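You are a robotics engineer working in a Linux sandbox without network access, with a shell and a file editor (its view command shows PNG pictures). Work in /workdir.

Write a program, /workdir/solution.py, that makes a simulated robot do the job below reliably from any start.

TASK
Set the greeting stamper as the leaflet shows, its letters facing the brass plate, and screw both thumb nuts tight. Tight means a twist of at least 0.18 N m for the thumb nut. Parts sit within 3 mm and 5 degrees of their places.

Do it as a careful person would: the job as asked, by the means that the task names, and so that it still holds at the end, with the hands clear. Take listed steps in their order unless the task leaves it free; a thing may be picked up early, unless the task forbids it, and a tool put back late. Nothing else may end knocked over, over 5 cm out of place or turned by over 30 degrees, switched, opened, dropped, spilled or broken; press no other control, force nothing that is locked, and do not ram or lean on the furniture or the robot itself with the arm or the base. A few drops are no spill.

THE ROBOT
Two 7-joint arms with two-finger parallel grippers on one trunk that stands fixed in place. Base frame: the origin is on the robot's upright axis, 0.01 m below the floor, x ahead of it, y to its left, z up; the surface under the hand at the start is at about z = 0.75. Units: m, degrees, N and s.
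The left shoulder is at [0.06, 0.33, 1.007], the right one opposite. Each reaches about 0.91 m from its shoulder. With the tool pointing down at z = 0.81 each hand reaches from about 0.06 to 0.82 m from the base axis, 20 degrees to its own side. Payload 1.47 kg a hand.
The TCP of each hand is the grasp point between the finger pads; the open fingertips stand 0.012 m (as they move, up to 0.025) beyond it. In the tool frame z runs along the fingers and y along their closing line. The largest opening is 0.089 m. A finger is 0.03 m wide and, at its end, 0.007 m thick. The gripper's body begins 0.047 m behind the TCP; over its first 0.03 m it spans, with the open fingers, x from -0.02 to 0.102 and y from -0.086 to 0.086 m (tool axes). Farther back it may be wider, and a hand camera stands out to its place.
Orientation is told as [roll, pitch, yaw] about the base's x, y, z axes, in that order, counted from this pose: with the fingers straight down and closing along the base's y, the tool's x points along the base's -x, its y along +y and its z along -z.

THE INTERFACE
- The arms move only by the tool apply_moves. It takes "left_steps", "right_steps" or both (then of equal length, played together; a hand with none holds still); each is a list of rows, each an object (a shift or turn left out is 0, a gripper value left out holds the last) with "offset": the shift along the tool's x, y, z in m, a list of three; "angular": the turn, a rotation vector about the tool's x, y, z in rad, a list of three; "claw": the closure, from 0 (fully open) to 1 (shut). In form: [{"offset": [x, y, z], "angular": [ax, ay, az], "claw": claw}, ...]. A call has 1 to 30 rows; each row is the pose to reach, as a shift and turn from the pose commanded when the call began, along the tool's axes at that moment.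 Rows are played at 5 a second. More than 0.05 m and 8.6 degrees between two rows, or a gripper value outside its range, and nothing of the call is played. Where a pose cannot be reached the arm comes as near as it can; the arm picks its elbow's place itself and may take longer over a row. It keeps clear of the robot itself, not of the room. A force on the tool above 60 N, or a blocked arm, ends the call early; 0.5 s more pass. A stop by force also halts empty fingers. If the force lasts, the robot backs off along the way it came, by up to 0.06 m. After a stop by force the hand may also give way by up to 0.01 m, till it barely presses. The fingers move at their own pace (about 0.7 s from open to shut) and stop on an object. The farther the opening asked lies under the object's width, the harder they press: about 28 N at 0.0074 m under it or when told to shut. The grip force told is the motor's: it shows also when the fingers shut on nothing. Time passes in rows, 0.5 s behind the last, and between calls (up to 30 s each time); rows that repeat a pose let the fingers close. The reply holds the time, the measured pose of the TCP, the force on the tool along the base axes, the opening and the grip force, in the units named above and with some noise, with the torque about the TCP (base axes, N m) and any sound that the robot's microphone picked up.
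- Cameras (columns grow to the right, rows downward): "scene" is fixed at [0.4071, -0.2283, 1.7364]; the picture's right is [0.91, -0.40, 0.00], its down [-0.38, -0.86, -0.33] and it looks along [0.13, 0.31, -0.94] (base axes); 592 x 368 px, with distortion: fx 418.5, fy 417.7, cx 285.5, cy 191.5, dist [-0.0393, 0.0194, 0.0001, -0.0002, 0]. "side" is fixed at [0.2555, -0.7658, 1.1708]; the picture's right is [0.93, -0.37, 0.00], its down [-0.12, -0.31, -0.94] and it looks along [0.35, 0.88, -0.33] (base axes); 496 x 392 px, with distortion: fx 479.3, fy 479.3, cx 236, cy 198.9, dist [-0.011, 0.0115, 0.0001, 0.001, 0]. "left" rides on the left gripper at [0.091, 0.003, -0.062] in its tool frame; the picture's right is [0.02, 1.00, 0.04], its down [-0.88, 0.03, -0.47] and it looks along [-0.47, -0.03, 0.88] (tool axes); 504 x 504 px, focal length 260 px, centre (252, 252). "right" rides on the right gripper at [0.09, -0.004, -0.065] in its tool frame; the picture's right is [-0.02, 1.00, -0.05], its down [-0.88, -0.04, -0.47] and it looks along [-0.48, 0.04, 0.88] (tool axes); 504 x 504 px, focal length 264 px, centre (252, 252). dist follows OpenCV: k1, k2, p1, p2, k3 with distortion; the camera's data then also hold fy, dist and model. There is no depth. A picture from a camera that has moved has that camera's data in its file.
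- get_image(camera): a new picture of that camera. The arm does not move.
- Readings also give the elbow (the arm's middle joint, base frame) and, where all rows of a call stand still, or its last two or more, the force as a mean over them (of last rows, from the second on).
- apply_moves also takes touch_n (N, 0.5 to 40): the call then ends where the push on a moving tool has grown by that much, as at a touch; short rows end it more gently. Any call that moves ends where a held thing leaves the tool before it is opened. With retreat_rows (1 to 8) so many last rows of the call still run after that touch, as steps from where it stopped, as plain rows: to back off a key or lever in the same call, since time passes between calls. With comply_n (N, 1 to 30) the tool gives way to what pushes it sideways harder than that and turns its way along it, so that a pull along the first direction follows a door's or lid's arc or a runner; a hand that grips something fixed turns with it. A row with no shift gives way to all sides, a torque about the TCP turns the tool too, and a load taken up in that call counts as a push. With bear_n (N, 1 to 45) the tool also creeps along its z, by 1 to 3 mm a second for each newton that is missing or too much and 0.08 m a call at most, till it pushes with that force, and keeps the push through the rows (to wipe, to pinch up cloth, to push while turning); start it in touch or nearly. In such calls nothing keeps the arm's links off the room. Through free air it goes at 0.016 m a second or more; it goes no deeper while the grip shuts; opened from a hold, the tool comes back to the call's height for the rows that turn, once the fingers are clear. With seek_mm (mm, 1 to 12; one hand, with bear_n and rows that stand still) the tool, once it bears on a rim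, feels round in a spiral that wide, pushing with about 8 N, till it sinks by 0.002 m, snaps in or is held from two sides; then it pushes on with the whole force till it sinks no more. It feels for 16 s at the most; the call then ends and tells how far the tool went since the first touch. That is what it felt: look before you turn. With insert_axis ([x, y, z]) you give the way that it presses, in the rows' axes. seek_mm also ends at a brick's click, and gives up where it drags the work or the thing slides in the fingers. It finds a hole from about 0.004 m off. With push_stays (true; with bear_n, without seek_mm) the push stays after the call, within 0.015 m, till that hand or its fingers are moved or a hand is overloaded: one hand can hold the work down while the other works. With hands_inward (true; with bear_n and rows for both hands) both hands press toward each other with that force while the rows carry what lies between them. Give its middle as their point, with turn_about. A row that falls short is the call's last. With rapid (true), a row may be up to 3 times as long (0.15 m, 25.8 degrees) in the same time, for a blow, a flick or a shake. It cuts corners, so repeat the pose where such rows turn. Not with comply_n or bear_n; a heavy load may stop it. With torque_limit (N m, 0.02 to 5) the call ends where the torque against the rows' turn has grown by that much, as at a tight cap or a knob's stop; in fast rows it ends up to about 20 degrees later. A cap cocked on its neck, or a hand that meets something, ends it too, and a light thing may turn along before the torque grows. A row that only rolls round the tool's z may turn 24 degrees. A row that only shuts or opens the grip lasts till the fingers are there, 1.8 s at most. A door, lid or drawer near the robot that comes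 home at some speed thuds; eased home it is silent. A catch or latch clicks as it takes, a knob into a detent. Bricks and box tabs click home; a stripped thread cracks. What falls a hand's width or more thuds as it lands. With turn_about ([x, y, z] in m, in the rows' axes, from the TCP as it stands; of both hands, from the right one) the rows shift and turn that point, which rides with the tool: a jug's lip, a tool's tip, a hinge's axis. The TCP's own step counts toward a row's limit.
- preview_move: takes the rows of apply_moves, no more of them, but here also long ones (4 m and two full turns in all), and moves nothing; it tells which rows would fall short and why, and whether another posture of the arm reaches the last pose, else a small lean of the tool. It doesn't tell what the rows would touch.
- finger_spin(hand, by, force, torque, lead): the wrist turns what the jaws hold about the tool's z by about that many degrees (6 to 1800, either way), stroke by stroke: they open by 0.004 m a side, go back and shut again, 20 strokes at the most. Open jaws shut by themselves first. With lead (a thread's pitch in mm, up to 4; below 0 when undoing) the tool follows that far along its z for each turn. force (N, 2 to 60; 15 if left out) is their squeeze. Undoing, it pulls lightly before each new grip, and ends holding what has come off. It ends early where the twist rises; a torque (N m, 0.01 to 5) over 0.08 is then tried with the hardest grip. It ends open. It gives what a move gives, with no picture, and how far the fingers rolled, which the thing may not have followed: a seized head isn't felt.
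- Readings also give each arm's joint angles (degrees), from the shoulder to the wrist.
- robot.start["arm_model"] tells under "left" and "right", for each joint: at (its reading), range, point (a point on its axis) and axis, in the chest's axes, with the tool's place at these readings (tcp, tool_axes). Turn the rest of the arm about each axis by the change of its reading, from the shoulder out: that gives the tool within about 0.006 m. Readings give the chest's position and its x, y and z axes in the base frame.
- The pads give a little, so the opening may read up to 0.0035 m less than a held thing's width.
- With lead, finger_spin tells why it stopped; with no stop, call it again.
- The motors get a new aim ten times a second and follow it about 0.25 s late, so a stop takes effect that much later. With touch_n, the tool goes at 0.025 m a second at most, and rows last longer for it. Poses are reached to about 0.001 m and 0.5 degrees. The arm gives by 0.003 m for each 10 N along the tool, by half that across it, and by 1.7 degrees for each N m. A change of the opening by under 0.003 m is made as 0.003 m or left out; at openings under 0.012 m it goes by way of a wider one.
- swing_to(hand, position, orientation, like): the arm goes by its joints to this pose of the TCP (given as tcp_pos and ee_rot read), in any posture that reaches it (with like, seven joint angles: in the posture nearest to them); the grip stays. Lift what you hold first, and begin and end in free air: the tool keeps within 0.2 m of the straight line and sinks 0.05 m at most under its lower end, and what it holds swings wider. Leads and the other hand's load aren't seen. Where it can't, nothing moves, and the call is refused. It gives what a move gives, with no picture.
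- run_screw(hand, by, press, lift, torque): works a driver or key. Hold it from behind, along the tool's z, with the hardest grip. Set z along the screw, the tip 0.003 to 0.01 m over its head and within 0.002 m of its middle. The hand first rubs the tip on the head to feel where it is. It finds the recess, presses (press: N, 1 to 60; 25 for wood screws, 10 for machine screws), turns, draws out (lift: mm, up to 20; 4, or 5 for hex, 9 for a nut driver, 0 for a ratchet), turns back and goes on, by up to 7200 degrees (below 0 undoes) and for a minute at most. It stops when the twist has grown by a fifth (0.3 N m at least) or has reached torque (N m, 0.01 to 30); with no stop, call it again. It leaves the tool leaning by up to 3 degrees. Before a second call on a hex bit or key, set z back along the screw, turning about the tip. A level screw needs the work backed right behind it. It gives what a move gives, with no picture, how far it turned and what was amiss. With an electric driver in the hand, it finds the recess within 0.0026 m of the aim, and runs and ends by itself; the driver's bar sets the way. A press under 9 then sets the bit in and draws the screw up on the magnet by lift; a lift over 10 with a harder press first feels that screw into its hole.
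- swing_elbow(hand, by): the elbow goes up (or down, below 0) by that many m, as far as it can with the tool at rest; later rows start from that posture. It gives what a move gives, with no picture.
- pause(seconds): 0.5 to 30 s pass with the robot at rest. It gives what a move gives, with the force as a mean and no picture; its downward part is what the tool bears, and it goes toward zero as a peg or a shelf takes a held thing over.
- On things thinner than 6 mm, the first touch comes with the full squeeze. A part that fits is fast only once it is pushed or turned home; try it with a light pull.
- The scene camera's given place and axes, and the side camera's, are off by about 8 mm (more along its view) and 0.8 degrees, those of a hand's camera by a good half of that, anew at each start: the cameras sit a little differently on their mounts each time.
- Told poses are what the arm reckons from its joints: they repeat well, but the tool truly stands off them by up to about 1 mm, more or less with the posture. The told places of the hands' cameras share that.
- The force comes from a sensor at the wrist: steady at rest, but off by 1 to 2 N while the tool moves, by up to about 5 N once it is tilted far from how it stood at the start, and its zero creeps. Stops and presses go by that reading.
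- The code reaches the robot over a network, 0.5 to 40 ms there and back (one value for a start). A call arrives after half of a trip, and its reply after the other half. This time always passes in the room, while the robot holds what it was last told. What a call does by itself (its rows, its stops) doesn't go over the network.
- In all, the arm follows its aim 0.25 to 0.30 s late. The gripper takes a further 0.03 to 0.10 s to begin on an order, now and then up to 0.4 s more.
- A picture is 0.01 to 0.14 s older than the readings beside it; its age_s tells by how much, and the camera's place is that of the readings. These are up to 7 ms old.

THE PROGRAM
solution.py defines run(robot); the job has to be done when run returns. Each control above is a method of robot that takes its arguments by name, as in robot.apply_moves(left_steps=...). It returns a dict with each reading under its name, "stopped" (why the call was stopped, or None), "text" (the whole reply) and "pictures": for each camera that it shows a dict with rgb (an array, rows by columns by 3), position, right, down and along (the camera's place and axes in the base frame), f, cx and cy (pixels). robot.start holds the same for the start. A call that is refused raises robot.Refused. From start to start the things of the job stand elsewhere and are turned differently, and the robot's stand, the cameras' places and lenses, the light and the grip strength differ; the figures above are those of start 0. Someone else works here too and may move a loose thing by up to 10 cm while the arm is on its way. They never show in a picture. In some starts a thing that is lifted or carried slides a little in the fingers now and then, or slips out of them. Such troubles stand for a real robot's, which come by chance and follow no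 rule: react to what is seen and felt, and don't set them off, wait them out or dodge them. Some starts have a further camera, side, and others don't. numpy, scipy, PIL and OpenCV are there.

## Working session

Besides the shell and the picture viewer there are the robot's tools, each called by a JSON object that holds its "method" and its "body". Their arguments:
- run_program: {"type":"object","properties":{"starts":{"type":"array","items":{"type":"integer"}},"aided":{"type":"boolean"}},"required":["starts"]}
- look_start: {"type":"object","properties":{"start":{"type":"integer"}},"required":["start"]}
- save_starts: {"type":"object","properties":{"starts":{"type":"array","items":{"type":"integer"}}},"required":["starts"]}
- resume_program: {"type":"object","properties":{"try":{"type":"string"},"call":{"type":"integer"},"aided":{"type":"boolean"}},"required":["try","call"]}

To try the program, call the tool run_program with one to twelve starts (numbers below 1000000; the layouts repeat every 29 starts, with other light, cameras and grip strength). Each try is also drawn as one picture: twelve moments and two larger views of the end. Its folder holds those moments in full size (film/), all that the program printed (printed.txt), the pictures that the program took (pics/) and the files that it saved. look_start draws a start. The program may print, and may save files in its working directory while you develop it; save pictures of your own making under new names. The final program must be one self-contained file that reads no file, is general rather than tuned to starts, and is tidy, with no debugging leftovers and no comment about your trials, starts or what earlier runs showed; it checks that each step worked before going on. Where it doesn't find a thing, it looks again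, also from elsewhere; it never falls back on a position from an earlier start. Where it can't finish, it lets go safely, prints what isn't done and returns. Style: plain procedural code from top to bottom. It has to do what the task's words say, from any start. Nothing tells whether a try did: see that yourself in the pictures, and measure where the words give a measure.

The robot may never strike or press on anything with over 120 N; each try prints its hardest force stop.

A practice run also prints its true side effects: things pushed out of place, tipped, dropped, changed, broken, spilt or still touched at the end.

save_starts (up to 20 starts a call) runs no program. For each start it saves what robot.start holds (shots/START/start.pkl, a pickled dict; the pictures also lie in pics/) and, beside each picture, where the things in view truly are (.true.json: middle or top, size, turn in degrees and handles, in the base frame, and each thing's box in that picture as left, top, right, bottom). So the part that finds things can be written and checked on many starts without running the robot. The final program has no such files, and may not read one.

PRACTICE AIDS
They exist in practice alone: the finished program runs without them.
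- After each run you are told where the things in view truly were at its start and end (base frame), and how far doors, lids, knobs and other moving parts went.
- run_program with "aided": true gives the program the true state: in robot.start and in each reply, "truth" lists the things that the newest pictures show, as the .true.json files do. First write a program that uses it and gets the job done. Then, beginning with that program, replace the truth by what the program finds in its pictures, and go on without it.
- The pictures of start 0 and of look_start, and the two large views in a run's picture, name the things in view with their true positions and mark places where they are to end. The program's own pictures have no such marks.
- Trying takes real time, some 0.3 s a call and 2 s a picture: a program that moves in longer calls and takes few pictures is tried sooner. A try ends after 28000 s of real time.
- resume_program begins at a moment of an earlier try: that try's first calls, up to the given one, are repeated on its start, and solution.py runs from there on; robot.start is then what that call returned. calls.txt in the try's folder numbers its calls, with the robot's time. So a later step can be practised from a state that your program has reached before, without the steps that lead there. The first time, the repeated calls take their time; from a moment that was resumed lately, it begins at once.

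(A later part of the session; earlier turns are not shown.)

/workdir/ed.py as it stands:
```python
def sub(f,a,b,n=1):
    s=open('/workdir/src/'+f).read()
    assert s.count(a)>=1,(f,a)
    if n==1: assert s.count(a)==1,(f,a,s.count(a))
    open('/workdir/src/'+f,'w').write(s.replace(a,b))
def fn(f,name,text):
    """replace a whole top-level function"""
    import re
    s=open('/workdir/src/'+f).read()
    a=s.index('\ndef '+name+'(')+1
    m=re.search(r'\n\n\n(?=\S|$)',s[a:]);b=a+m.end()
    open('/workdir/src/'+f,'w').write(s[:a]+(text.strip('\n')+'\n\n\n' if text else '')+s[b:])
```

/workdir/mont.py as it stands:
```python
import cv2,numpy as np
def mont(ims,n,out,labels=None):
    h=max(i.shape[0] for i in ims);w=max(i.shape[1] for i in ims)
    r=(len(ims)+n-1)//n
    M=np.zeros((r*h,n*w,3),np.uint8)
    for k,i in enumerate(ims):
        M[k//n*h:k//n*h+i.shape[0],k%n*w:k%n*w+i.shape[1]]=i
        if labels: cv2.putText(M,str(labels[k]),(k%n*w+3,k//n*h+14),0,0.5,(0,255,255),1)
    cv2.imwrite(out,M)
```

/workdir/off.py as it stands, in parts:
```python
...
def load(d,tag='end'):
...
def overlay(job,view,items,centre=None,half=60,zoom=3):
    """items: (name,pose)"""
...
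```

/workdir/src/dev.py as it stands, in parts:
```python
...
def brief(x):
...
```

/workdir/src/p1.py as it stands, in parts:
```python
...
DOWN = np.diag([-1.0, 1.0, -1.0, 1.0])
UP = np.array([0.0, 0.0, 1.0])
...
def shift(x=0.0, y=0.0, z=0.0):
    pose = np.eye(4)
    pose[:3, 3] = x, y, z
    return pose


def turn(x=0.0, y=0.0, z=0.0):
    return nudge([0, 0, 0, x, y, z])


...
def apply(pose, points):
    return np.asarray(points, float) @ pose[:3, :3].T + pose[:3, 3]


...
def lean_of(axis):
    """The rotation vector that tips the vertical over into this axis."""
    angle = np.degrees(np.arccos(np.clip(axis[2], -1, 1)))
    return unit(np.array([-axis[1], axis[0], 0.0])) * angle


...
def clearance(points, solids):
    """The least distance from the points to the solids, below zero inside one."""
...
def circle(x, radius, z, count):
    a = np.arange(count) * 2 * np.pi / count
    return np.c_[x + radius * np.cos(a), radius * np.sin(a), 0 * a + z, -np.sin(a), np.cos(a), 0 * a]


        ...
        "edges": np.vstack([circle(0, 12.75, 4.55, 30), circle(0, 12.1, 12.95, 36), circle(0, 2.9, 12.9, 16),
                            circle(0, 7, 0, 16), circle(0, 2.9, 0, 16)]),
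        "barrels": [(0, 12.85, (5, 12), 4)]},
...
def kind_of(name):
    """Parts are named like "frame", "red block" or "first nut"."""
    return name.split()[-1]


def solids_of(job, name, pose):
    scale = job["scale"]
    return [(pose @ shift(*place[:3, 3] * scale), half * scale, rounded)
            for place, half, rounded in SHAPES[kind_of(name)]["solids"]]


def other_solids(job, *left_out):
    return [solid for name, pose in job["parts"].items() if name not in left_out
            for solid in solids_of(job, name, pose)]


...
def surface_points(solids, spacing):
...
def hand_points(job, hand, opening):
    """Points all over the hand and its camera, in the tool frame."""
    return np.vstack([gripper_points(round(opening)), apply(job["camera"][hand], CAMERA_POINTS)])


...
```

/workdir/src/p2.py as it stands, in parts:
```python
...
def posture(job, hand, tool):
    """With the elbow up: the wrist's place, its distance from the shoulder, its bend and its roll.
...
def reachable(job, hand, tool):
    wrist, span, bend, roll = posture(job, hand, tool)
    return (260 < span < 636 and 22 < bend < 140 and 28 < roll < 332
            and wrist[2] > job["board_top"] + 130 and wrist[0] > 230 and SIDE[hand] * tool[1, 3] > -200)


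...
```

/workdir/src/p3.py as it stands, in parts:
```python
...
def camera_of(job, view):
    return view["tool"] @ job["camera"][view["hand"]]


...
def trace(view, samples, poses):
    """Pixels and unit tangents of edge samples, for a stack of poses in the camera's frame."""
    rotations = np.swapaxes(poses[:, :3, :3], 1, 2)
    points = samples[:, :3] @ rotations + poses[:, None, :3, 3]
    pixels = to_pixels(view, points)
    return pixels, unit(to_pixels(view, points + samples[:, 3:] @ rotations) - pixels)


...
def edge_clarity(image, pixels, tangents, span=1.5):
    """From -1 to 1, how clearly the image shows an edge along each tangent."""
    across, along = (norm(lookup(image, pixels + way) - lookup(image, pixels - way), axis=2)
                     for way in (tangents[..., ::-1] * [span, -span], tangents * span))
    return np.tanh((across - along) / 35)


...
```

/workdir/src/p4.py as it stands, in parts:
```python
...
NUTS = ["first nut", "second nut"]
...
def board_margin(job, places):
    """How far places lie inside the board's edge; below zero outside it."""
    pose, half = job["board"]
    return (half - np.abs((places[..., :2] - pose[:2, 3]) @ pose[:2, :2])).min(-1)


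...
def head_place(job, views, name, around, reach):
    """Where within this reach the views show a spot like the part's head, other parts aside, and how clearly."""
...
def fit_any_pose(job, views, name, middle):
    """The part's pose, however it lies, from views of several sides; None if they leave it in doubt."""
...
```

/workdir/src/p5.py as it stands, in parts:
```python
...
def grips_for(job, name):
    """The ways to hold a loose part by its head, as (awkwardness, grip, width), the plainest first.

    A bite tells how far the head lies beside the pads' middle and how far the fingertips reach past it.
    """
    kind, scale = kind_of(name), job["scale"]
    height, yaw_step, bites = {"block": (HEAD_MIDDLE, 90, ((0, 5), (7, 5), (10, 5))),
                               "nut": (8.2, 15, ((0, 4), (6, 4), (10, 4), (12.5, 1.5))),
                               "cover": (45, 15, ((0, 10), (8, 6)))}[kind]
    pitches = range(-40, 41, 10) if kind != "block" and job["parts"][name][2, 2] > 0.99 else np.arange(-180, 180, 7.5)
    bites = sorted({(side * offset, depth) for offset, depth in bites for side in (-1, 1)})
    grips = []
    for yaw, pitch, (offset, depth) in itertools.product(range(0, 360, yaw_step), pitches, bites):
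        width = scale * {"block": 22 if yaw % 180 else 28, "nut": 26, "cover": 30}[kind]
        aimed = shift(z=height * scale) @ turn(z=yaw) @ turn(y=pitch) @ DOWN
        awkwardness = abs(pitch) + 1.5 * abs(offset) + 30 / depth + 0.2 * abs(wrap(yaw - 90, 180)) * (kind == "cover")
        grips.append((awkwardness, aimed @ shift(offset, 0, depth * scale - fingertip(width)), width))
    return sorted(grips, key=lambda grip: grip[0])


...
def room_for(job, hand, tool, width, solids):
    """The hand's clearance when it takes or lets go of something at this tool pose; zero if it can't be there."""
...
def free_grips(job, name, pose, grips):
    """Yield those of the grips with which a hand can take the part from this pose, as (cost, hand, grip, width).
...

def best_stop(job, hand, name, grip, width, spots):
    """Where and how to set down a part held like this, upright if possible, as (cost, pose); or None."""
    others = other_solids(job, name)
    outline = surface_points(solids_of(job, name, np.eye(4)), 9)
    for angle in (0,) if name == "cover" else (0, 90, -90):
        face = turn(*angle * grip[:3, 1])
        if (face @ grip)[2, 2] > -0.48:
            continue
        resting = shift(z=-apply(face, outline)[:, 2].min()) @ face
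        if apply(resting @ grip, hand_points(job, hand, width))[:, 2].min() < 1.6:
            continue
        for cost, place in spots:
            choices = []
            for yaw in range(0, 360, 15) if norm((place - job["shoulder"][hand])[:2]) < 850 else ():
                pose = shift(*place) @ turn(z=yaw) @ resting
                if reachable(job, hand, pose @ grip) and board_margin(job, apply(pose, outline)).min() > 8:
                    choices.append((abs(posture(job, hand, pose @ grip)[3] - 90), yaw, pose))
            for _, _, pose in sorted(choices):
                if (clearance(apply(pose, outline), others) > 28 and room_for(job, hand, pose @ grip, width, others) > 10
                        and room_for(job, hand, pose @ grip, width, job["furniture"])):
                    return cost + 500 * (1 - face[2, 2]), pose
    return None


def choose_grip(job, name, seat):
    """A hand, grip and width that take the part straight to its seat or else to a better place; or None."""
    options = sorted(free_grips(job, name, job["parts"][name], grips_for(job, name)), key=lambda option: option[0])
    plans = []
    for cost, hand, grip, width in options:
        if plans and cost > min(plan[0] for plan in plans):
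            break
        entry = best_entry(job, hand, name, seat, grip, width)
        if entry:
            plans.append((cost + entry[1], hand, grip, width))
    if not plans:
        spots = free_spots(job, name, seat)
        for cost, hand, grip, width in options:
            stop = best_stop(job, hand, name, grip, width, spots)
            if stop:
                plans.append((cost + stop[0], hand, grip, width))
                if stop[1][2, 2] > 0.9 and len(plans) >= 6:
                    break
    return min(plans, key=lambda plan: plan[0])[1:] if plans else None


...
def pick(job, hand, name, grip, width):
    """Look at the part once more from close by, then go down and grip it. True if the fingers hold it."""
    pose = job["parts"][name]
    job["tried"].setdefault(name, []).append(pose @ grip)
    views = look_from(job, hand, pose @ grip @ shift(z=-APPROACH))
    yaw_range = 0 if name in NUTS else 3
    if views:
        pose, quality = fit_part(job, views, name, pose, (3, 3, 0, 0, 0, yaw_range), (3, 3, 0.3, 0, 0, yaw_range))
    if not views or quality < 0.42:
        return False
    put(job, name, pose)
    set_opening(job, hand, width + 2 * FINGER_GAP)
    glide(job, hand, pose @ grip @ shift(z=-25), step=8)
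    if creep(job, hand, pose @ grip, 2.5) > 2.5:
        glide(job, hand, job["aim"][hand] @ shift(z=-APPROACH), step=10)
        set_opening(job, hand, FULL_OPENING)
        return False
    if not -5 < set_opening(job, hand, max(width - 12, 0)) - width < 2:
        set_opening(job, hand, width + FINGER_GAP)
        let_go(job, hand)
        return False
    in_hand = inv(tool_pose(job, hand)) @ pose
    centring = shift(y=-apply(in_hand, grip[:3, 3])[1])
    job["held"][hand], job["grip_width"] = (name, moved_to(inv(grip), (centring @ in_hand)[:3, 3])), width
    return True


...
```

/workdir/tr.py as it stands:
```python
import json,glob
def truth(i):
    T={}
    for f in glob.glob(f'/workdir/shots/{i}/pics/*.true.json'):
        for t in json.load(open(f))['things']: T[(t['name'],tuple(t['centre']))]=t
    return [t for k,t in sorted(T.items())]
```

```bash
cd /workdir && cat src/p6.py src/dev.py src/x2.py; cat t11.py off.py mkres.py; cat src/x3.py
```

```text
# ---------------------------------------------------------------- the job

def begin(robot):
    start = robot.start
    job = {"robot": robot, "reply": start, "scale": 1.0, "board_top": 750.0, "parts": {}, "fitted": {}, "held": {},
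           "grey": {hand: np.full(3, 115.0) for hand in SIDE}, "finger_sights": {}, "told_camera": {}, "shoulder": {},
           "examined": set(), "tried": {}, "twists": dict.fromkeys(NUTS, 0.0)}
    job["aim"] = {hand: tool_pose(job, hand) for hand in SIDE}
    for hand in SIDE:
        picture = robot.get_image(camera=hand)["pictures"][hand]
        job["told_camera"][hand] = inv(job["aim"][hand]) @ told_camera(picture)
        job["shoulder"][hand] = 1000 * (np.array(start["chest position"]) + start["arm_model"][hand]["point"][0])
    job["camera"] = dict(job["told_camera"])
    update_furniture(job)
    return job


def study_table(job):
    """Calibrate the cameras and find the board, the frame, the leaflet and, roughly, the loose parts."""
    views = []
    for hand in SIDE:
        park(job, hand)
        seen = survey(job, hand)
        set_opening(job, hand, 0)
        shut = take_view(job, hand)
        set_opening(job, hand, FULL_OPENING)
        if not calibrate_on_fingers(job, hand, seen + [shut]):
            return False
        views += seen
    if not find_board(job, views):
        return False
    job["parts"], job["scale"] = {}, 1.0
    for rough in likely_poses(job, views, "frame")[:4]:
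        pose, scale, quality = size_up_frame(job, views, rough)
        if quality > 0.6:
            job["parts"]["frame"], job["scale"], job["board_top"] = pose, scale, pose[2, 3]
            break
    if "frame" not in job["parts"] or not find_board(job, views) or not find_leaflet(job, views):
        return False
    update_furniture(job)
    note_loose_parts(job, views)
    return True


def study_frame(job):
    """Look all round the frame with each hand that reaches it, to refine the cameras' seats and the parts' scale."""
    middle = middle_of(job, "frame", job["parts"]["frame"])
    pose = None
    for hand in sorted(SIDE, key=lambda hand: hand == nearer_hand(job, middle)):
        for views in views_around(job, middle, 100, [hand]):
            pose = calibrate_on_frame(job, hand, views, job["parts"]["frame"]) if len(views) == 3 else None
    if pose is not None:
        job["parts"]["frame"], job["board_top"] = pose, pose[2, 3]
        update_furniture(job)
    return pose is not None


def find_plate(job):
    """Tell on which long side of the frame the brass plate is, and turn the frame's axes to match."""
    pose = job["parts"]["frame"]
    views = [view for side in (-1, 1) for view in view_facing(job, pose[:3, 3], side * pose[:3, 1], 85)]
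    if len(views) < 2 or not refit_frame(job, views):
        return False
    poses = [job["parts"]["frame"] @ turn(z=yaw) for yaw in (0, 180)]
    scores = [plate_score(job, views, pose) for pose in poses]
    put(job, "frame", poses[np.argmax(scores)])
    return np.ptp(scores) > 0.08


def confirm_frame(job):
    """Make sure of the frame's pose, seeking it anew if it has been moved."""
    frame = job["parts"]["frame"]
    views = view_facing(job, frame[:3, 3], -frame[:3, 1], 130)
    return refit_frame(job, views, 10) or (locate(job, "frame") and find_plate(job))


def stretch_to(job, frame):
    """How far from the nearer shoulder the farthest of the frame's pockets and studs lies."""
    seats = apply(frame, [(x * job["scale"], 0, 0) for x in POCKETS + STUDS])
    return np.min([norm((seats - job["shoulder"][hand])[:, :2], axis=1) for hand in SIDE], 0).max()


def slide_frame(job, target):
    """Grip the frame's base and slide it to the target, or part of the way. True if it is found there afterwards."""
    frame = job["parts"]["frame"]
    grips = [frame_grip(job, *way) for way in itertools.product((0, 180), range(-76, 77, 38), range(-45, 46, 15))]
    options = sorted(free_grips(job, "frame", frame, grips), key=lambda option: option[0])
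    solids = other_solids(job, "frame", *job["fitted"]) + job["furniture"]
    way, swing = (target - frame)[:3, 3], bearing((inv(frame) @ target)[:3, 0])
    count = 2 + int(max(norm(way) / 3, abs(swing) / 2))
    route = [shift(*way * t) @ frame @ turn(z=swing * t) for t in np.linspace(0, 1, count)]
    for length, (_, hand, grip, width) in itertools.product((count, count // 2 + 1, count // 4 + 1), options):
        if all(room_for(job, hand, pose @ grip, width, solids) for pose in route[length - 1::-4]):
            if pick(job, hand, "frame", grip, width):
                lifted = shift(z=1) @ job["aim"][hand] @ inv(frame @ grip)
                poses = [lifted @ pose @ grip for pose in route[:length]]
                play(job, hand, poses + [shift(z=-1) @ poses[-1]], touch_n=15)
                let_go(job, hand)
            break
    return confirm_frame(job)


def draw_nearer(job):
    """If the hands can't work upright all over the frame, slide it nearer along a free way."""
    for _ in range(4):
        frame = job["parts"]["frame"]
        if stretch_to(job, frame) < 702:
            return True
        outline, solids = surface_points(solids_of(job, "frame", frame)[:1], 9), other_solids(job, "frame", *job["fitted"])
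        ways = sorted(trial_grid((160, 160, 0), (8, 8, 1)),
                      key=lambda way: norm(way) + 3 * max(stretch_to(job, shift(*way) @ frame), 688))
        way = next((way for way in ways if board_margin(job, outline + way).min() > 0
                    and all(clearance(outline + way * t, solids) > 12 * t for t in (1, 0.6, 0.3))), None)
        if way is None or not slide_frame(job, shift(*way) @ frame):
            return False
    return stretch_to(job, job["parts"]["frame"]) < 702


def centre_frame(job):
    """Slide the frame to lie crosswise before the robot, so that each hand has one end to itself."""
    for _ in range(5):
        frame = job["parts"]["frame"]
        places = [shift(x, 0, frame[2, 3]) @ turn(z=np.copysign(90, frame[1, 0])) for x in range(600, 700, 5)]
        target = max(places, key=lambda pose: min(board_margin(job, apply(pose, [(-100, 0, 0), (100, 0, 0)])).min(), 50))
        distance, angle = apart(frame, target)
        if distance < 20 and angle < 10:
            return True
        if not slide_frame(job, target):
            return False
    return False


def read_order(job):
    for hand, pose in leaflet_viewpoints(job):
        for view in look_from(job, hand, pose):
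            order = read_leaflet(job, view)
            if order:
                return order
    return None


def fit_in(job, name, seat):
    """Bring a part to its seat, regrasping on the way as need be. True once it is seen there."""
    rim = FRAME_TOP + BLOCK_SEAT if name in BLOCKS else STUD_TOP
    for _ in range(10):
        if name not in job["examined"] and not locate(job, name):
            return False
        if is_seated(job, name, seat):
            return True
        job["examined"].discard(name)
        draw_nearer(job)
        plan = choose_grip(job, name, seat)
        if plan is None or not pick(job, plan[0], name, *plan[1:]):
            continue
        hand = plan[0]
        if rise(job, hand, 25) or not insert(job, hand, seat, rim * job["scale"] - seat[2, 3]):
            set_aside(job, hand, seat)
            continue
        if name in NUTS:
            start_thread(job, hand)
        let_go(job, hand)
        if is_seated(job, name, seat, [hand]):
            return True
        confirm_frame(job)
    return False


def tighten_nuts(job):
    """Tighten the nuts in turn until both hold. One alone would tip the cover up, so the first stops short at first."""
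    for _ in range(4):
        if turns_left(job, NUTS[0]) > 1.3 and centre_frame(job):
            screw_down(job, NUTS[0], turns_left(job, NUTS[0]) - 0.8)
            is_seated(job, NUTS[0], job["fitted"][NUTS[0]])
    for count, name in enumerate(NUTS[::-1] * 4):
        if (count < 3 or job["twists"][name] < TIGHT + 0.02) and centre_frame(job):
            job["twists"][name] = max(job["twists"][name], screw_down(job, name, max(turns_left(job, name), 0) + 3))
    return min(job["twists"].values()) >= TIGHT


def assemble(job):
    """Do the job step by step. Returns what could not be done, or None."""
    if not any(study_table(job) and study_frame(job) and find_plate(job) for _ in range(3)):
        return "the frame and its brass plate were not found"
    order = read_order(job)
    if not order:
        return "the leaflet could not be read"
    for name in sorted(set(job["parts"]) - {"frame"}, key=lambda name: job["parts"][name][1, 3]):
        locate(job, name)
    seats = [(x, 0, BLOCK_SEAT) for x in POCKETS] + [(0, 0, COVER_SEAT)]
    for name, seat in zip(order + ["cover"], seats):
        if not fit_in(job, name, shift(*np.array(seat) * job["scale"])):
            return f"the {name} is not in its place"
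    nuts = sorted(NUTS, key=lambda name: job["parts"].get(name, DOWN)[1, 3] * job["parts"]["frame"][1, 0])
    for name, x in zip(nuts, STUDS):
        if not fit_in(job, name, shift(x * job["scale"], 0, THREAD_START * job["scale"])):
            return f"the {name} is not on its stud"
    if not tighten_nuts(job):
        return "the nuts are not both tight"
    for name in NUTS:
        if not is_seated(job, name, job["fitted"][name]) or turns_left(job, name) > 2:
            return f"the {name} was not seen to sit on the cover"
    return None


def run(robot):
    job = begin(robot)
    try:
        undone = assemble(job)
    except robot.Refused as refusal:
        undone = f"a move was refused ({refusal})"
    for hand in sorted(SIDE, key=lambda hand: held_by(job, hand) == "frame"):
        if held_by(job, hand) in ("frame", *job["fitted"]):
            let_go(job, hand)
        elif held_by(job, hand):
            set_aside(job, hand, np.eye(4))
        park(job, hand)
    if undone:
        print(f"Not done: {undone}. In place: {', '.join(job['fitted']) or 'nothing'}.")
    else:
        print("The stamper is set. The nuts bore {:.2f} and {:.2f} N m.".format(*job["twists"].values()))


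# ---- dev hooks
import sys,pickle,time,base64,zlib
np.set_printoptions(precision=2,suppress=True,linewidth=200)
DEV={'depth':0,'pics':0}
def brief(x):
    if isinstance(x,dict): return 'view%d'%x.get('n',-1) if 'image' in x else ''
    if isinstance(x,np.ndarray) and x.shape==(4,4):
        if x[2,2]<-0.3: l,y=lean_and_yaw(x@DOWN); t='v'
        else: l,y=lean_and_yaw(x); t='^'
        return '<%.1f %.1f %.1f %s%.1f,%.1f y%.1f>'%(*x[:3,3],t,l[0],l[1],y)
    if isinstance(x,(list,tuple)): return '('+' '.join(brief(y) for y in x[:7])+')'
    if isinstance(x,(float,np.floating)): return '%.2f'%x
    return str(x)[:90]
def traced(name,nargs):
    f=globals()[name]
    def g(*a,**k):
        DEV['depth']+=1;t=time.process_time()
        try: r=f(*a,**k)
        finally: DEV['depth']-=1
        job=a[0]
        if name=='fit_part' and sys._getframe(1).f_code.co_name=='fit_any_pose': return r
        print('%4.0f'%job['reply'].get('clock',0)+' '*(1+DEV['depth'])+name,' '.join(brief(x) for x in a[1:1+nargs]),'->',brief(r),'[%.0fs]'%(time.process_time()-t) if time.process_time()-t>2 else '',EXTRA.get(name,lambda *a:'')(*a),flush=True)
        return r
    globals()[name]=g
EXTRA={'stroke':lambda job,hand,s,g:'%.0f '%g+brief(tool_pose(job,hand))+str(job['reply'][hand+'_force'])+str(job['reply'][hand+'_moment']),
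 'creep':lambda job,hand,*a:brief(tool_pose(job,hand))+str(job['reply'][hand+'_force']),
 'check_hold':lambda job,hand,*a:brief(job['held'][hand][1])+' w%.1f'%opening_of(job,hand),
 'pick':lambda job,hand,*a:brief(job['held'].get(hand))+' w%.1f'%opening_of(job,hand),
 'examine':lambda job,name,*a:brief(job['parts'].get(name)),
 'calibrate_on_frame':lambda job,*a:'%.4f'%job['scale']}
for n_,k_ in dict(study_table=0,spin_nut=3,screw_down=2,slide_frame=1,confirm_frame=0,calibrate_on_frame=1,find_plate=0,plate_score=0,read_order=0,examine=2,locate=1,choose_grip=1,pick=2,creep=2,fit_any_pose=2,check_hold=0,fit_part=2,set_aside=1,insert=1,is_seated=2,fit_in=1).items():
    if n_ in globals(): traced(n_,k_)
_tv=take_view
def take_view(job,hand):
    v=_tv(job,hand);DEV['pics']+=1;v['n']=DEV['pics'];DEV.setdefault('views',[]).append({k:x for k,x in v.items() if k!='image'});return v
_play=play
def play(job,hand,poses,opening=None,**o):
    r=_play(job,hand,poses,opening,**o)
    if r and 'as much as was asked' not in r: print('   STOP',hand,r[:150],brief(poses[-1]),brief(tool_pose(job,hand)),job['reply'][hand+'_joint angles'])
    for k in job['reply']:
        if 'sound' in k or 'heard' in k: print('   SOUND',job['reply'][k])
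    return r
def checkpoint(job,tag):
    J={k:v for k,v in job.items() if k not in('robot','finger_sights')};J['reply']={k:v for k,v in J['reply'].items() if k!='pictures'};J['views']=DEV.get('views')
    pickle.dump(J,open(tag+'.pkl','wb'));print('CHECKPOINT',tag,job['reply'].get('clock'))
def restore(robot,blob):
    job=pickle.loads(zlib.decompress(base64.b64decode(blob)));job['robot']=robot;job['reply']=robot.pause(seconds=0.5);return job
def tell(job,hand,pic=True):
    r=job['reply']
    print('  ',r['clock'],brief(tool_pose(job,hand)),'F',r[hand+'_force'],'M',r[hand+'_moment'],'w',r[hand+'_width'],r[hand+'_finger_force'],'j7',r[hand+'_joint angles'][6],'|',' / '.join(l for l in r['text'].split('\n') if not l.startswith(('left_','right_','chest','clock','truth')) and 'allow a turn' not in l)[:400])
    if pic:
        T=job['robot'].get_image(camera=hand).get('truth',[])
        print('     ',[(t['name'][-5:],t['centre'],t['yaw'],t.get('tilt')) for t in T if t['name'] in('stamper frame','thumb nut','stamper cover')])
_run=run;_begin=begin;_fit=fit_in;_stroke=stroke
def begin(robot):
    DEV['job']=_begin(robot);return DEV['job']
def fit_in(job,name,seat):
    checkpoint(job,name.split()[0]);return _fit(job,name,seat)
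_ro=read_order
def read_order(job):
    job['order']=job.get('order') or _ro(job);return job['order']
_tn=tighten_nuts
def tighten_nuts(job):
    checkpoint(job,'nuts');return _tn(job)
def stroke(job,hand,start,goal,step,**o):
    r=_stroke(job,hand,start,goal,step,**o)
    if step<10: print('~%.0f'%(100*job['reply'][hand+'_moment'][2]),end=' ')
    return r
def run(robot):
    try: _run(robot)
    finally: checkpoint(DEV['job'],'end')
from off import *
for r,ns,rough in [('023_start26',(107,108,109),shift(702.2,-60.2,741)),('023_start15',(192,193,194),shift(637,-38,737.4)),('023_start1',(77,78,79),shift(674,-68,799))]:
    job,V=load('runs/'+r);job['held']={};job['tried']={};name='first nut';vs=[V[n] for n in ns]
    job['parts'][name]=fit_any_pose(job,vs,name,head_place(job,vs,name,rough[:3,3],44)[0])
    seat=shift((78 if r!='023_start15' else -78)*job['scale'],0,47.6*job['scale'])
    for k in range(5):
        t=time.process_time();plan=choose_grip(job,name,seat)
        print(r,brief(job['parts'][name]),brief(plan),'%.0fs'%(time.process_time()-t))
        if not plan or best_entry(job,plan[0],name,seat,*plan[1:]): break
        stop=best_stop(job,plan[0],name,*plan[1:],free_spots(job,name,seat));print('    ',brief(job['parts'][name]@plan[1]),brief(stop[1]@plan[1]))
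        job['parts'][name]=stop[1]
"""offline helpers: job,views = load('runs/008_start7')"""
exec(''.join(open(f'/workdir/src/p{i}.py').read() for i in (1,2,3,4,5,'5b',6)))
exec(open('/workdir/src/dev.py').read().split('def traced')[0])
import glob,os,sys
from PIL import Image
from mont import mont
def load(d,tag='end'):
    job=pickle.load(open(f'{d}/{tag}.pkl','rb'))
    V=pickle.load(open(f'{d}/end.pkl','rb'))['views']
    f=[x for x in glob.glob(d+'/pics/*.png') if not os.path.basename(x).startswith('000')]
    f=sorted(f,key=lambda x:int(os.path.basename(x).split('_')[0]))
    import json
    pos=[np.array(json.load(open(x[:-4]+'.json'))['position'])*1000 for x in f];g=[];k=0
    for v in V:
        c=(v['tool']@job['told_camera'][v['hand']])[:3,3]
        while norm(pos[k]-c)>0.15: k+=1
        g.append(f[k]);k+=1
    f=g
    class L:
        def __getitem__(s,n):
            v=V[n-1]
            if 'image' not in v: v['rgb']=np.array(Image.open(f[n-1]).convert('RGB'));v['image']=cv2.GaussianBlur(v['rgb'].astype('f4'),(0,0),0.7);v['file']=f[n-1]
            return v
        def __len__(s): return len(V)
    return job,L()
def overlay(job,view,items,centre=None,half=60,zoom=3):
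    """items: (name,pose)"""
    c=project(job,view,np.array([middle_of(job,*items[0]) if centre is None else centre]))[0]
    M=np.array([[zoom,0,zoom*(half-c[0])],[0,zoom,zoom*(half-c[1])]],float)
    im=cv2.warpAffine(view['rgb'][...,::-1].copy(),M,(int(2*half*zoom),)*2,flags=cv2.INTER_CUBIC)
    for (n,p),col in zip(items,[(0,255,0),(255,0,255),(0,255,255),(255,255,0)]):
        e=visible_edges(job,view,n,p)
        if len(e):
            for q in project(job,view,apply(p,e[:,:3]*job['scale']))@M[:,:2].T+M[:,2]: cv2.circle(im,tuple(int(round(x*8)) for x in q),6,col,-1,cv2.LINE_AA,3)
    return im

import re
def P(s,k=0):
    g=re.findall(r'<(\S+) (\S+) (\S+) ([v^])(\S+),(\S+) y(\S+)>',s)[k]
    p=shift(*map(float,g[:3]))@turn(float(g[4]),float(g[5]))@turn(z=float(g[6]))
    return p@DOWN if g[3]=='v' else p
import sys,zlib,base64,os,pickle
J=pickle.load(open(sys.argv[1],'rb'));J.pop('views',None)
blob=base64.b64encode(zlib.compress(pickle.dumps(J))).decode()
os.system('./build.sh '+sys.argv[2]);open('solution.py','a').write('\nBLOB=%r\n'%blob)
def yaw(job,hand):
    T=job['robot'].get_image(camera=hand).get('truth',[]);p=tool_pose(job,hand)[:3,3]/1000
    T=[t for t in T if t['name']=='thumb nut' and abs(t['centre'][1]-p[1])<.02]
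    return (T[0]['yaw'],T[0]['centre'][2]) if T else None
def say(job,hand,start,tag,n=4):
    r=job['reply'];m=[r[hand+'_moment'][2]]
    for _ in range(n): job['reply']=job['robot'].pause(seconds=0.5);m.append(job['reply'][hand+'_moment'][2])
    print('#',tag,'a%.0f'%rolled_from(job,hand,start),m,yaw(job,hand))
def twist(job,hand,start,a,b,step,**o):
    angles=np.r_[a,a,a,a,np.linspace(a,b,1+int(abs(b-a)/step))]
    return play(job,hand,[start@turn(z=x) for x in angles],14,pressing=True,**o)
def back(job,hand,start,a=0):
    set_opening(job,hand,38)
    play(job,hand,[start@turn(z=x) for x in np.r_[np.linspace(rolled_from(job,hand,start),a,9),a]])
def spin_nut(job,hand,name,turns):
    start=shift(z=-1.5)@job['aim'][hand]
    for rep in range(2):
        for _ in range(2):
            back(job,hand,start,150);twist(job,hand,start,150,0,15);say(job,hand,start,'undo',1)
        if rep==0:
          for k in range(3):
            back(job,hand,start);set_opening(job,hand,14)
            for a in range(0,150,25):
                play(job,hand,[start@turn(z=x) for x in np.linspace(a,a+25,6)],pressing=True);say(job,hand,start,'step',2)
        else:
          for lim in (.06,.1,.14,.18,.22,.26,.26,.3,.3,.34):
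            for _ in range(2):
                back(job,hand,start);r=twist(job,hand,start,0,150,6,torque_limit=lim);say(job,hand,start,'lim %.2f %s'%(lim,bool(r)),0)
                if r: break
    return 0,0
_p2=play
play=_play
def run(robot):
    job=restore(robot,BLOB)
    try:
        screw_down(job,'first nut',3)
    finally: checkpoint(job,'end')
```

```bash
cd /workdir && cat > t12.py <<'EOF'
from off import *
import collections
for r,ns,rough in [('023_start26',(107,108,109),shift(702.2,-60.2,741)),('023_start15',(192,193,194),shift(637,-38,737.4))]:
    job,V=load('runs/'+r);job['held']={};job['tried']={};name='first nut';vs=[V[n] for n in ns]
    p=job['parts'][name]=fit_any_pose(job,vs,name,head_place(job,vs,name,rough[:3,3],44)[0])
    print(r,brief(p),job['scale'],job['board_top'],{k:brief(v) for k,v in job['parts'].items()})
    print('low',surface_points(solids_of(job,name,p),3)[:,2].min())
    t=time.process_time()
    G=grips_for(job,name)
    o=sorted(free_grips(job,name,p,G),key=lambda o:o[0]);print(len(G),len(o),time.process_time()-t)
    c=collections.Counter((round(norm(lean_of(-(p@g)[:3,2]))/5)*5, h) for _,h,g,w in o);print(sorted(c.items()))
    pickle.dump(job,open('/tmp/%s.pkl'%r,'wb'))
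    cv2.imwrite('v/%s.png'%r,np.hstack([overlay(job,v,[(name,p)],half=60,zoom=3) for v in vs]))
EOF
python t12.py; python -c "
import cv2,numpy as np
cv2.imwrite('/workdir/v/a.png',np.vstack([cv2.imread('/workdir/v/023_start%d.png'%i) for i in (26,15)]))"
```

```text
023_start26 <702.0 -60.0 752.1 v0.0,-0.0 y-111.5> 0.9466192486080973 741.0451781798079 {'frame': '<639.1 138.3 741.3 ^-0.0,0.0 y-52.7>', 'red block': '<611.5 174.4 742.5 ^-0.0,0.0 y-52.7>', 'orange block': '<666.6 102.2 742.5 ^-0.0,0.0 y-52.7>', 'green block': '<639.1 138.3 742.5 ^-0.0,0.0 y-52.7>', 'blue block': '<652.9 120.2 742.5 ^-0.0,0.0 y-52.7>', 'purple block': '<625.3 156.4 742.5 ^-0.0,0.0 y-52.7>', 'cover': '<639.1 138.3 771.4 ^-0.0,0.0 y-52.7>', 'first nut': '<702.0 -60.0 752.1 v0.0,-0.0 y-111.5>', 'second nut': '<594.3 197.0 785.6 ^-0.0,0.0 y-52.7>'}
low 739.9279610066618
8064 73 3.400381231000001
[((0, 'right'), 42), ((5, 'right'), 11), ((10, 'right'), 20)]
023_start15 <640.9 -37.9 754.4 v6.9,42.6 y41.7> 0.9539700136542943 737.3872042554412 {'frame': '<595.7 -111.9 737.3 ^-0.0,0.0 y-95.6>', 'red block': '<600.1 -66.3 738.5 ^-0.0,0.0 y-95.6>', 'orange block': '<597.9 -89.1 738.5 ^-0.0,0.0 y-95.6>', 'green block': '<595.7 -111.9 738.5 ^-0.0,0.0 y-95.6>', 'blue block': '<593.4 -134.7 738.5 ^-0.0,0.0 y-95.6>', 'purple block': '<591.2 -157.5 738.5 ^-0.0,0.0 y-95.6>', 'cover': '<595.7 -111.9 767.6 ^-0.0,0.0 y-95.6>', 'first nut': '<640.9 -37.9 754.4 v6.9,42.6 y41.7>', 'second nut': '<711.2 -384.8 737.4 ^0.0,0.0 y0.0>'}
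low 737.6355828851373
8064 34 2.4974031320000005
[((5, 'left'), 5), ((5, 'right'), 8), ((10, 'left'), 6), ((10, 'right'), 8), ((15, 'right'), 4), ((20, 'left'), 1), ((20, 'right'), 2)]
```

View /workdir/v/a.png

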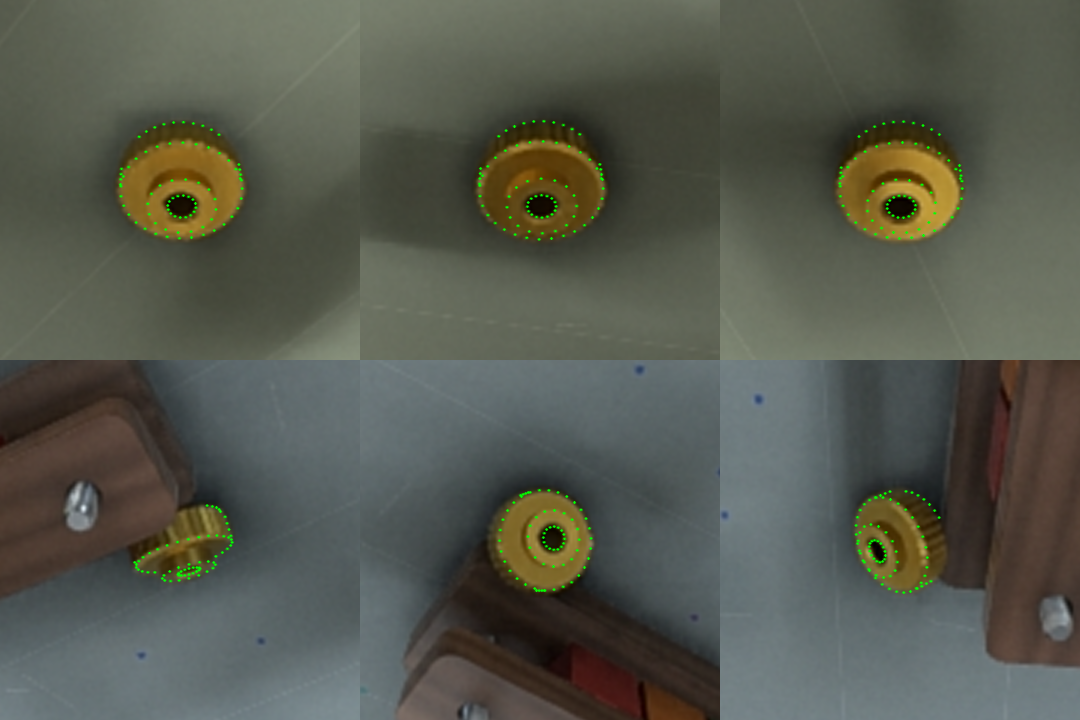

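```bash
cd /workdir && cat > t13.py <<'EOF'
from off import *
job,V=load('runs/023_start26');job['held']={};name='first nut';vs=[V[n] for n in (107,108,109)]
s=job['scale'];p=shift(702.0,-60.0,job['board_top']+13*s)@DOWN
R=np.arange(2,14,0.1);Z=np.arange(-2,14,0.1);S=np.zeros((len(Z),len(R)))
for i,z in enumerate(Z):
    for j,r in enumerate(R):
        e=circle(0,r,z,24)
        for v in vs:
            px,t=trace(v,e,(inv(camera_of(job,v))@p@np.diag([s,s,s,1]))[None]);S[i,j]+=edge_clarity(v['image'],px,t,0.7).mean()/3
from scipy.ndimage import maximum_filter
for i,j in zip(*np.nonzero((S==maximum_filter(S,9))&(S>.12))): print('r %.1f z %.1f %.2f'%(R[j],Z[i],S[i,j]))
cv2.imwrite('v/a.png',np.vstack([np.hstack([overlay(job,v,it,centre=p[:3,3],half=30,zoom=7) for v in vs]) for it in ([],[(name,p)])]))
EOF
python t13.py; python -c "
from tr import *
for t in truth(26): print(t)" | grep -i nut
```

```text
r 5.6 z -1.8 0.40
r 7.4 z -0.2 0.41
r 9.3 z 1.3 0.38
r 3.3 z 1.6 0.94
r 4.8 z 3.8 0.56
r 7.3 z 4.4 0.37
r 12.0 z 4.6 0.55
r 6.7 z 5.5 0.39
r 13.1 z 5.9 0.72
r 10.2 z 7.6 0.25
r 2.0 z 7.8 0.21
r 9.8 z 8.2 0.25
r 11.7 z 8.7 0.44
r 3.7 z 9.6 0.14
r 13.9 z 11.2 0.28
r 2.0 z 11.7 0.12
r 13.3 z 12.4 0.26
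r 7.8 z 13.9 0.23
{'name': 'thumb nut', 'centre': [0.762, -0.024, 0.746], 'size': [0.025, 0.025, 0.012], 'yaw': -89.0, 'tilt': 0, 'foot_top_z': [0.74, 0.752], 'box': [100, 337, 114, 347]}
{'name': 'thumb nut', 'centre': [0.84, -0.131, 0.746], 'size': [0.025, 0.025, 0.012], 'yaw': -47.0, 'tilt': 0, 'foot_top_z': [0.74, 0.752], 'box': [67, 361, 81, 370]}
```

View /workdir/v/a.png

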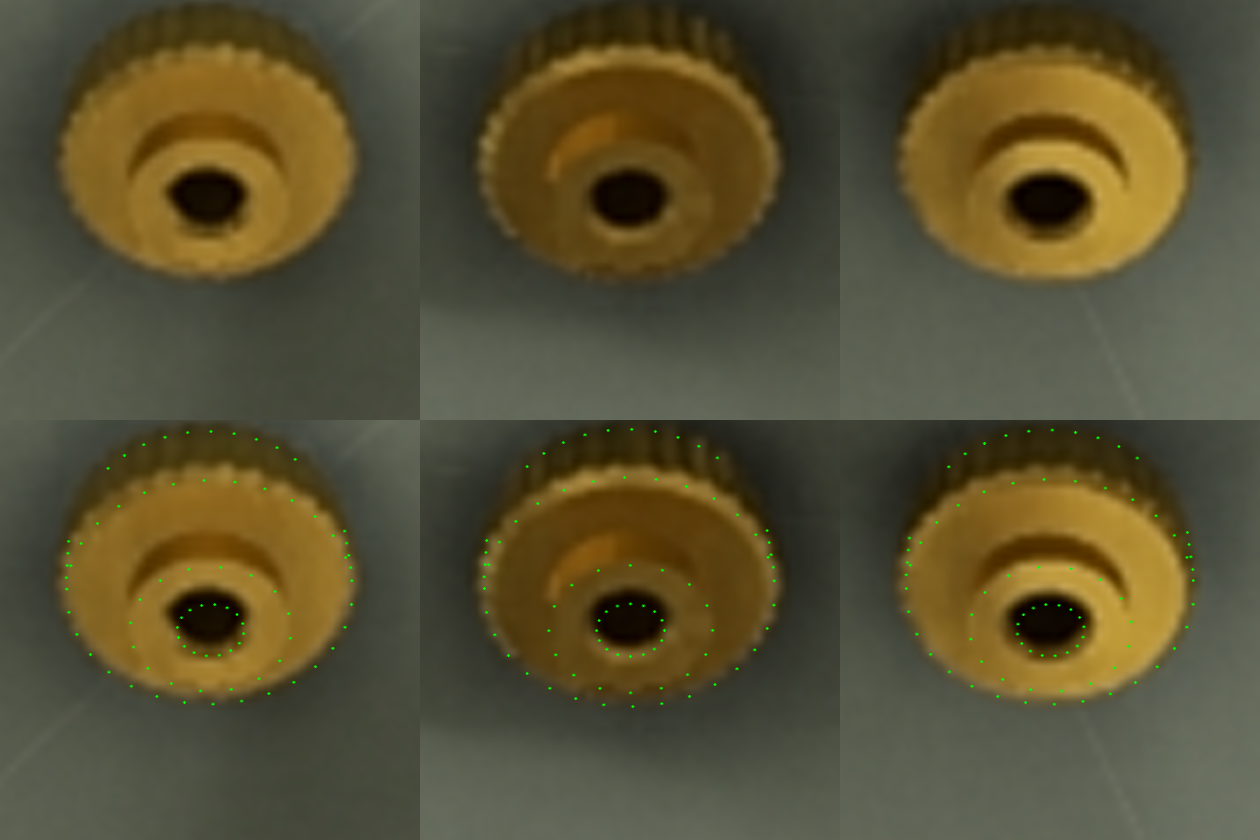

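```bash
cd /workdir && cat ed.py && python - <<'EOF'
from ed import *
sub('p1','circle(0, 2.9, 0, 16)','circle(0, 3.2, 0.5, 16)')
sub('p5','(12.5, 1.5)','(14.2, 2.8)')
fn('p5','best_stop','''def best_stop(job, hand, name, grip, width, spots):
    """Where and how to set down a part held like this, upright if possible, as (cost, pose); or None.

    A nut is so flat that leaning fingers can't set it right down: it may be left to settle by a few mm.
    """
    others, outline = other_solids(job, name), surface_points(solids_of(job, name, np.eye(4)), 9)
    for angle in {"cover": (0,), "block": (0, 90, -90, 180), "nut": (0, 25, -25, 90, -90, 180)}[kind_of(name)]:
        face = turn(*angle * grip[:3, 1])
        if (face @ grip)[2, 2] > -0.48:
            continue
        foot = apply(face, outline)[:, 2].min()
        settling = max(foot + 1.6 - apply(face @ grip, hand_points(job, hand, width))[:, 2].min(), 0)
        if settling > 7 * (name in NUTS):
            continue
        for cost, place in spots:
            choices = []
            for yaw in range(0, 360, 15) if norm((place - job["shoulder"][hand])[:2]) < 850 else ():
                pose = shift(*place + UP * (settling - foot)) @ turn(z=yaw) @ face
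                if reachable(job, hand, pose @ grip) and board_margin(job, apply(pose, outline)).min() > 8:
                    choices.append((abs(posture(job, hand, pose @ grip)[3] - 90), yaw, pose))
            for _, _, pose in sorted(choices):
                if (clearance(apply(pose, outline), others) > 28 and room_for(job, hand, pose @ grip, width, others) > 10
                        and room_for(job, hand, pose @ grip, width, job["furniture"])):
                    return cost + 500 * (1 - face[2, 2]) + 10 * settling, pose
    return None
''')
sub('p5','''    options = sorted(free_grips(job, name, job["parts"][name], grips_for(job, name)), key=lambda option: option[0])
    plans = []''','''    pose = job["parts"][name]
    sunk = min(clearance(surface_points(solids_of(job, name, pose), 9), job["furniture"]), 0)
    options = sorted(free_grips(job, name, shift(z=-sunk) @ pose, grips_for(job, name)), key=lambda option: option[0])
    plans = []''')
EOF
time python t11.py
```

```text
def sub(f,a,b,n=1):
    s=open('/workdir/src/'+f).read()
    assert s.count(a)>=1,(f,a)
    if n==1: assert s.count(a)==1,(f,a,s.count(a))
    open('/workdir/src/'+f,'w').write(s.replace(a,b))
def fn(f,name,text):
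    """replace a whole top-level function"""
    import re
    s=open('/workdir/src/'+f).read()
    a=s.index('\ndef '+name+'(')+1
    m=re.search(r'\n\n\n(?=\S|$)',s[a:]);b=a+m.end()
    open('/workdir/src/'+f,'w').write(s[:a]+(text.strip('\n')+'\n\n\n' if text else '')+s[b:])
023_start26 <702.0 -60.0 752.1 v0.0,-0.0 y-111.5> None 4s
023_start15 <640.9 -37.9 754.4 v6.9,42.6 y41.7> None 3s
023_start1 <672.8 -72.8 800.1 ^-41.4,7.0 y136.9> (left <-7.1 7.1 28.9 v-0.0,0.0 y-45.0> 26.70) 5s
     <676.8 -61.2 828.2 v-41.4,7.0 y91.9> <587.8 -125.3 780.8 v-0.0,0.0 y45.0>
023_start1 <594.8 -118.2 751.8 ^-0.0,0.0 y90.0> (right <0.0 0.0 28.9 v-0.0,0.0 y105.0> 26.70) 6sTraceback (most recent call last):
  File "<stdin>", line 2, in <module>
  File "/workdir/ed.py", line 2, in sub
    s=open('/workdir/src/'+f).read()
      ~~~~^^^^^^^^^^^^^^^^^^^
FileNotFoundError: [Errno 2] No such file or directory: '/workdir/src/p1'

real	0m25.065s
user	0m29.263s
sys	0m0.699s
```

View /workdir/start0/pics/000_scene.png

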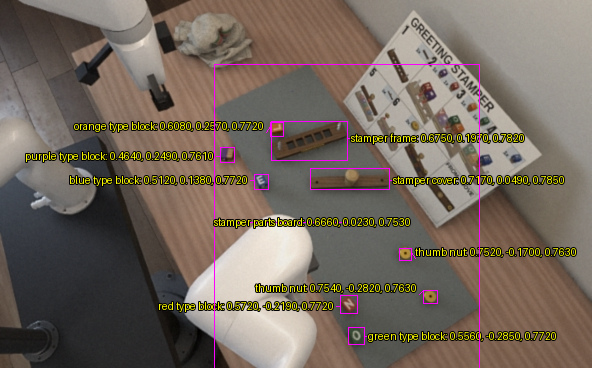

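```bash
cd /workdir && sed -i "s#'/workdir/src/'+f#'/workdir/src/'+f.split('.')[0]+'.py'#g" ed.py && python - <<'EOF'
from ed import *
sub('p1','circle(0, 2.9, 0, 16)','circle(0, 3.2, 0.5, 16)')
sub('p5','(12.5, 1.5)','(14.2, 2.8)')
fn('p5','best_stop','''def best_stop(job, hand, name, grip, width, spots):
    """Where and how to set down a part held like this, upright if possible, as (cost, pose); or None.

    A nut is so flat that leaning fingers can't set it right down: it may be left to settle by a few mm.
    """
    others, outline = other_solids(job, name), surface_points(solids_of(job, name, np.eye(4)), 9)
    for angle in {"cover": (0,), "block": (0, 90, -90, 180), "nut": (0, 25, -25, 90, -90, 180)}[kind_of(name)]:
        face = turn(*angle * grip[:3, 1])
        if (face @ grip)[2, 2] > -0.48:
            continue
        foot = apply(face, outline)[:, 2].min()
        settling = max(foot + 1.6 - apply(face @ grip, hand_points(job, hand, width))[:, 2].min(), 0)
        if settling > 7 * (name in NUTS):
            continue
        for cost, place in spots:
            choices = []
            for yaw in range(0, 360, 15) if norm((place - job["shoulder"][hand])[:2]) < 850 else ():
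                pose = shift(*place + UP * (settling - foot)) @ turn(z=yaw) @ face
                if reachable(job, hand, pose @ grip) and board_margin(job, apply(pose, outline)).min() > 8:
                    choices.append((abs(posture(job, hand, pose @ grip)[3] - 90), yaw, pose))
            for _, _, pose in sorted(choices):
                if (clearance(apply(pose, outline), others) > 28 and room_for(job, hand, pose @ grip, width, others) > 10
                        and room_for(job, hand, pose @ grip, width, job["furniture"])):
                    return cost + 500 * (1 - face[2, 2]) + 10 * settling, pose
    return None
''')
sub('p5','''    options = sorted(free_grips(job, name, job["parts"][name], grips_for(job, name)), key=lambda option: option[0])
    plans = []''','''    pose = job["parts"][name]
    sunk = min(clearance(surface_points(solids_of(job, name, pose), 9), job["furniture"]), 0)
    options = sorted(free_grips(job, name, shift(z=-sunk) @ pose, grips_for(job, name)), key=lambda option: option[0])
    plans = []''')
EOF
time python t11.py; python - <<'EOF'
import cv2,numpy as np,glob
ims=[cv2.resize(cv2.imread(glob.glob(f'/workdir/shots/{i}/pics/*scene.png')[0]),(296,184),interpolation=cv2.INTER_AREA) for i in range(30)]
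cv2.imwrite('/workdir/v/a.png',np.vstack([np.hstack(ims[k:k+5]) for k in range(0,30,5)]))
EOF
```

```text
023_start26 <701.9 -60.0 752.3 v-0.0,-0.0 y-98.2> (right <-11.6 -3.1 -15.6 ^-15.5,58.0 y15.0> 24.61) 9s
     <697.2 -71.0 767.8 v55.1,-23.7 y-113.2> <560.0 66.4 771.6 v0.0,-30.0 y0.0>
023_start26 <575.6 66.4 759.6 ^-0.0,90.0 y-15.0> (right <-16.7 -9.7 15.8 v33.8,-58.5 y-150.0> 24.61) 5s
     <591.3 61.4 778.3 v14.2,22.7 y-177.0> <575.6 55.5 771.1 v42.5,0.0 y-90.0>
023_start26 <575.6 66.4 748.7 ^-25.0,0.0 y60.0> (left <0.0 0.0 28.7 v-0.0,0.0 y15.0> 24.61) 7s
023_start15 <629.9 -36.8 743.3 ^3.2,44.9 y-34.3> (right <-4.1 -2.4 30.5 v18.7,-32.5 y-150.0> 24.80) 3s
     <648.0 -38.1 768.2 v0.5,7.5 y175.8> <536.6 -17.7 767.9 v-9.7,-36.2 y165.0>
023_start15 <541.2 -18.9 737.4 ^-0.0,0.0 y-45.0> (right <0.0 0.0 28.7 v-0.0,0.0 y30.0> 24.80) 5s
023_start1 <672.8 -72.8 800.1 ^-41.3,7.1 y137.3> (left <-6.1 6.1 28.0 v-5.3,-5.3 y135.0> 26.70) 4s
     <676.7 -60.8 826.5 v-33.8,7.5 y-88.2> <599.2 -110.7 779.8 v-6.5,3.7 y60.0>
023_start1 <594.8 -118.2 751.9 ^-0.0,0.0 y-75.0> (right <0.0 0.0 28.9 v-0.0,0.0 y-90.0> 26.70) 6s
real	0m44.894s
user	0m48.807s
sys	0m0.508s
```

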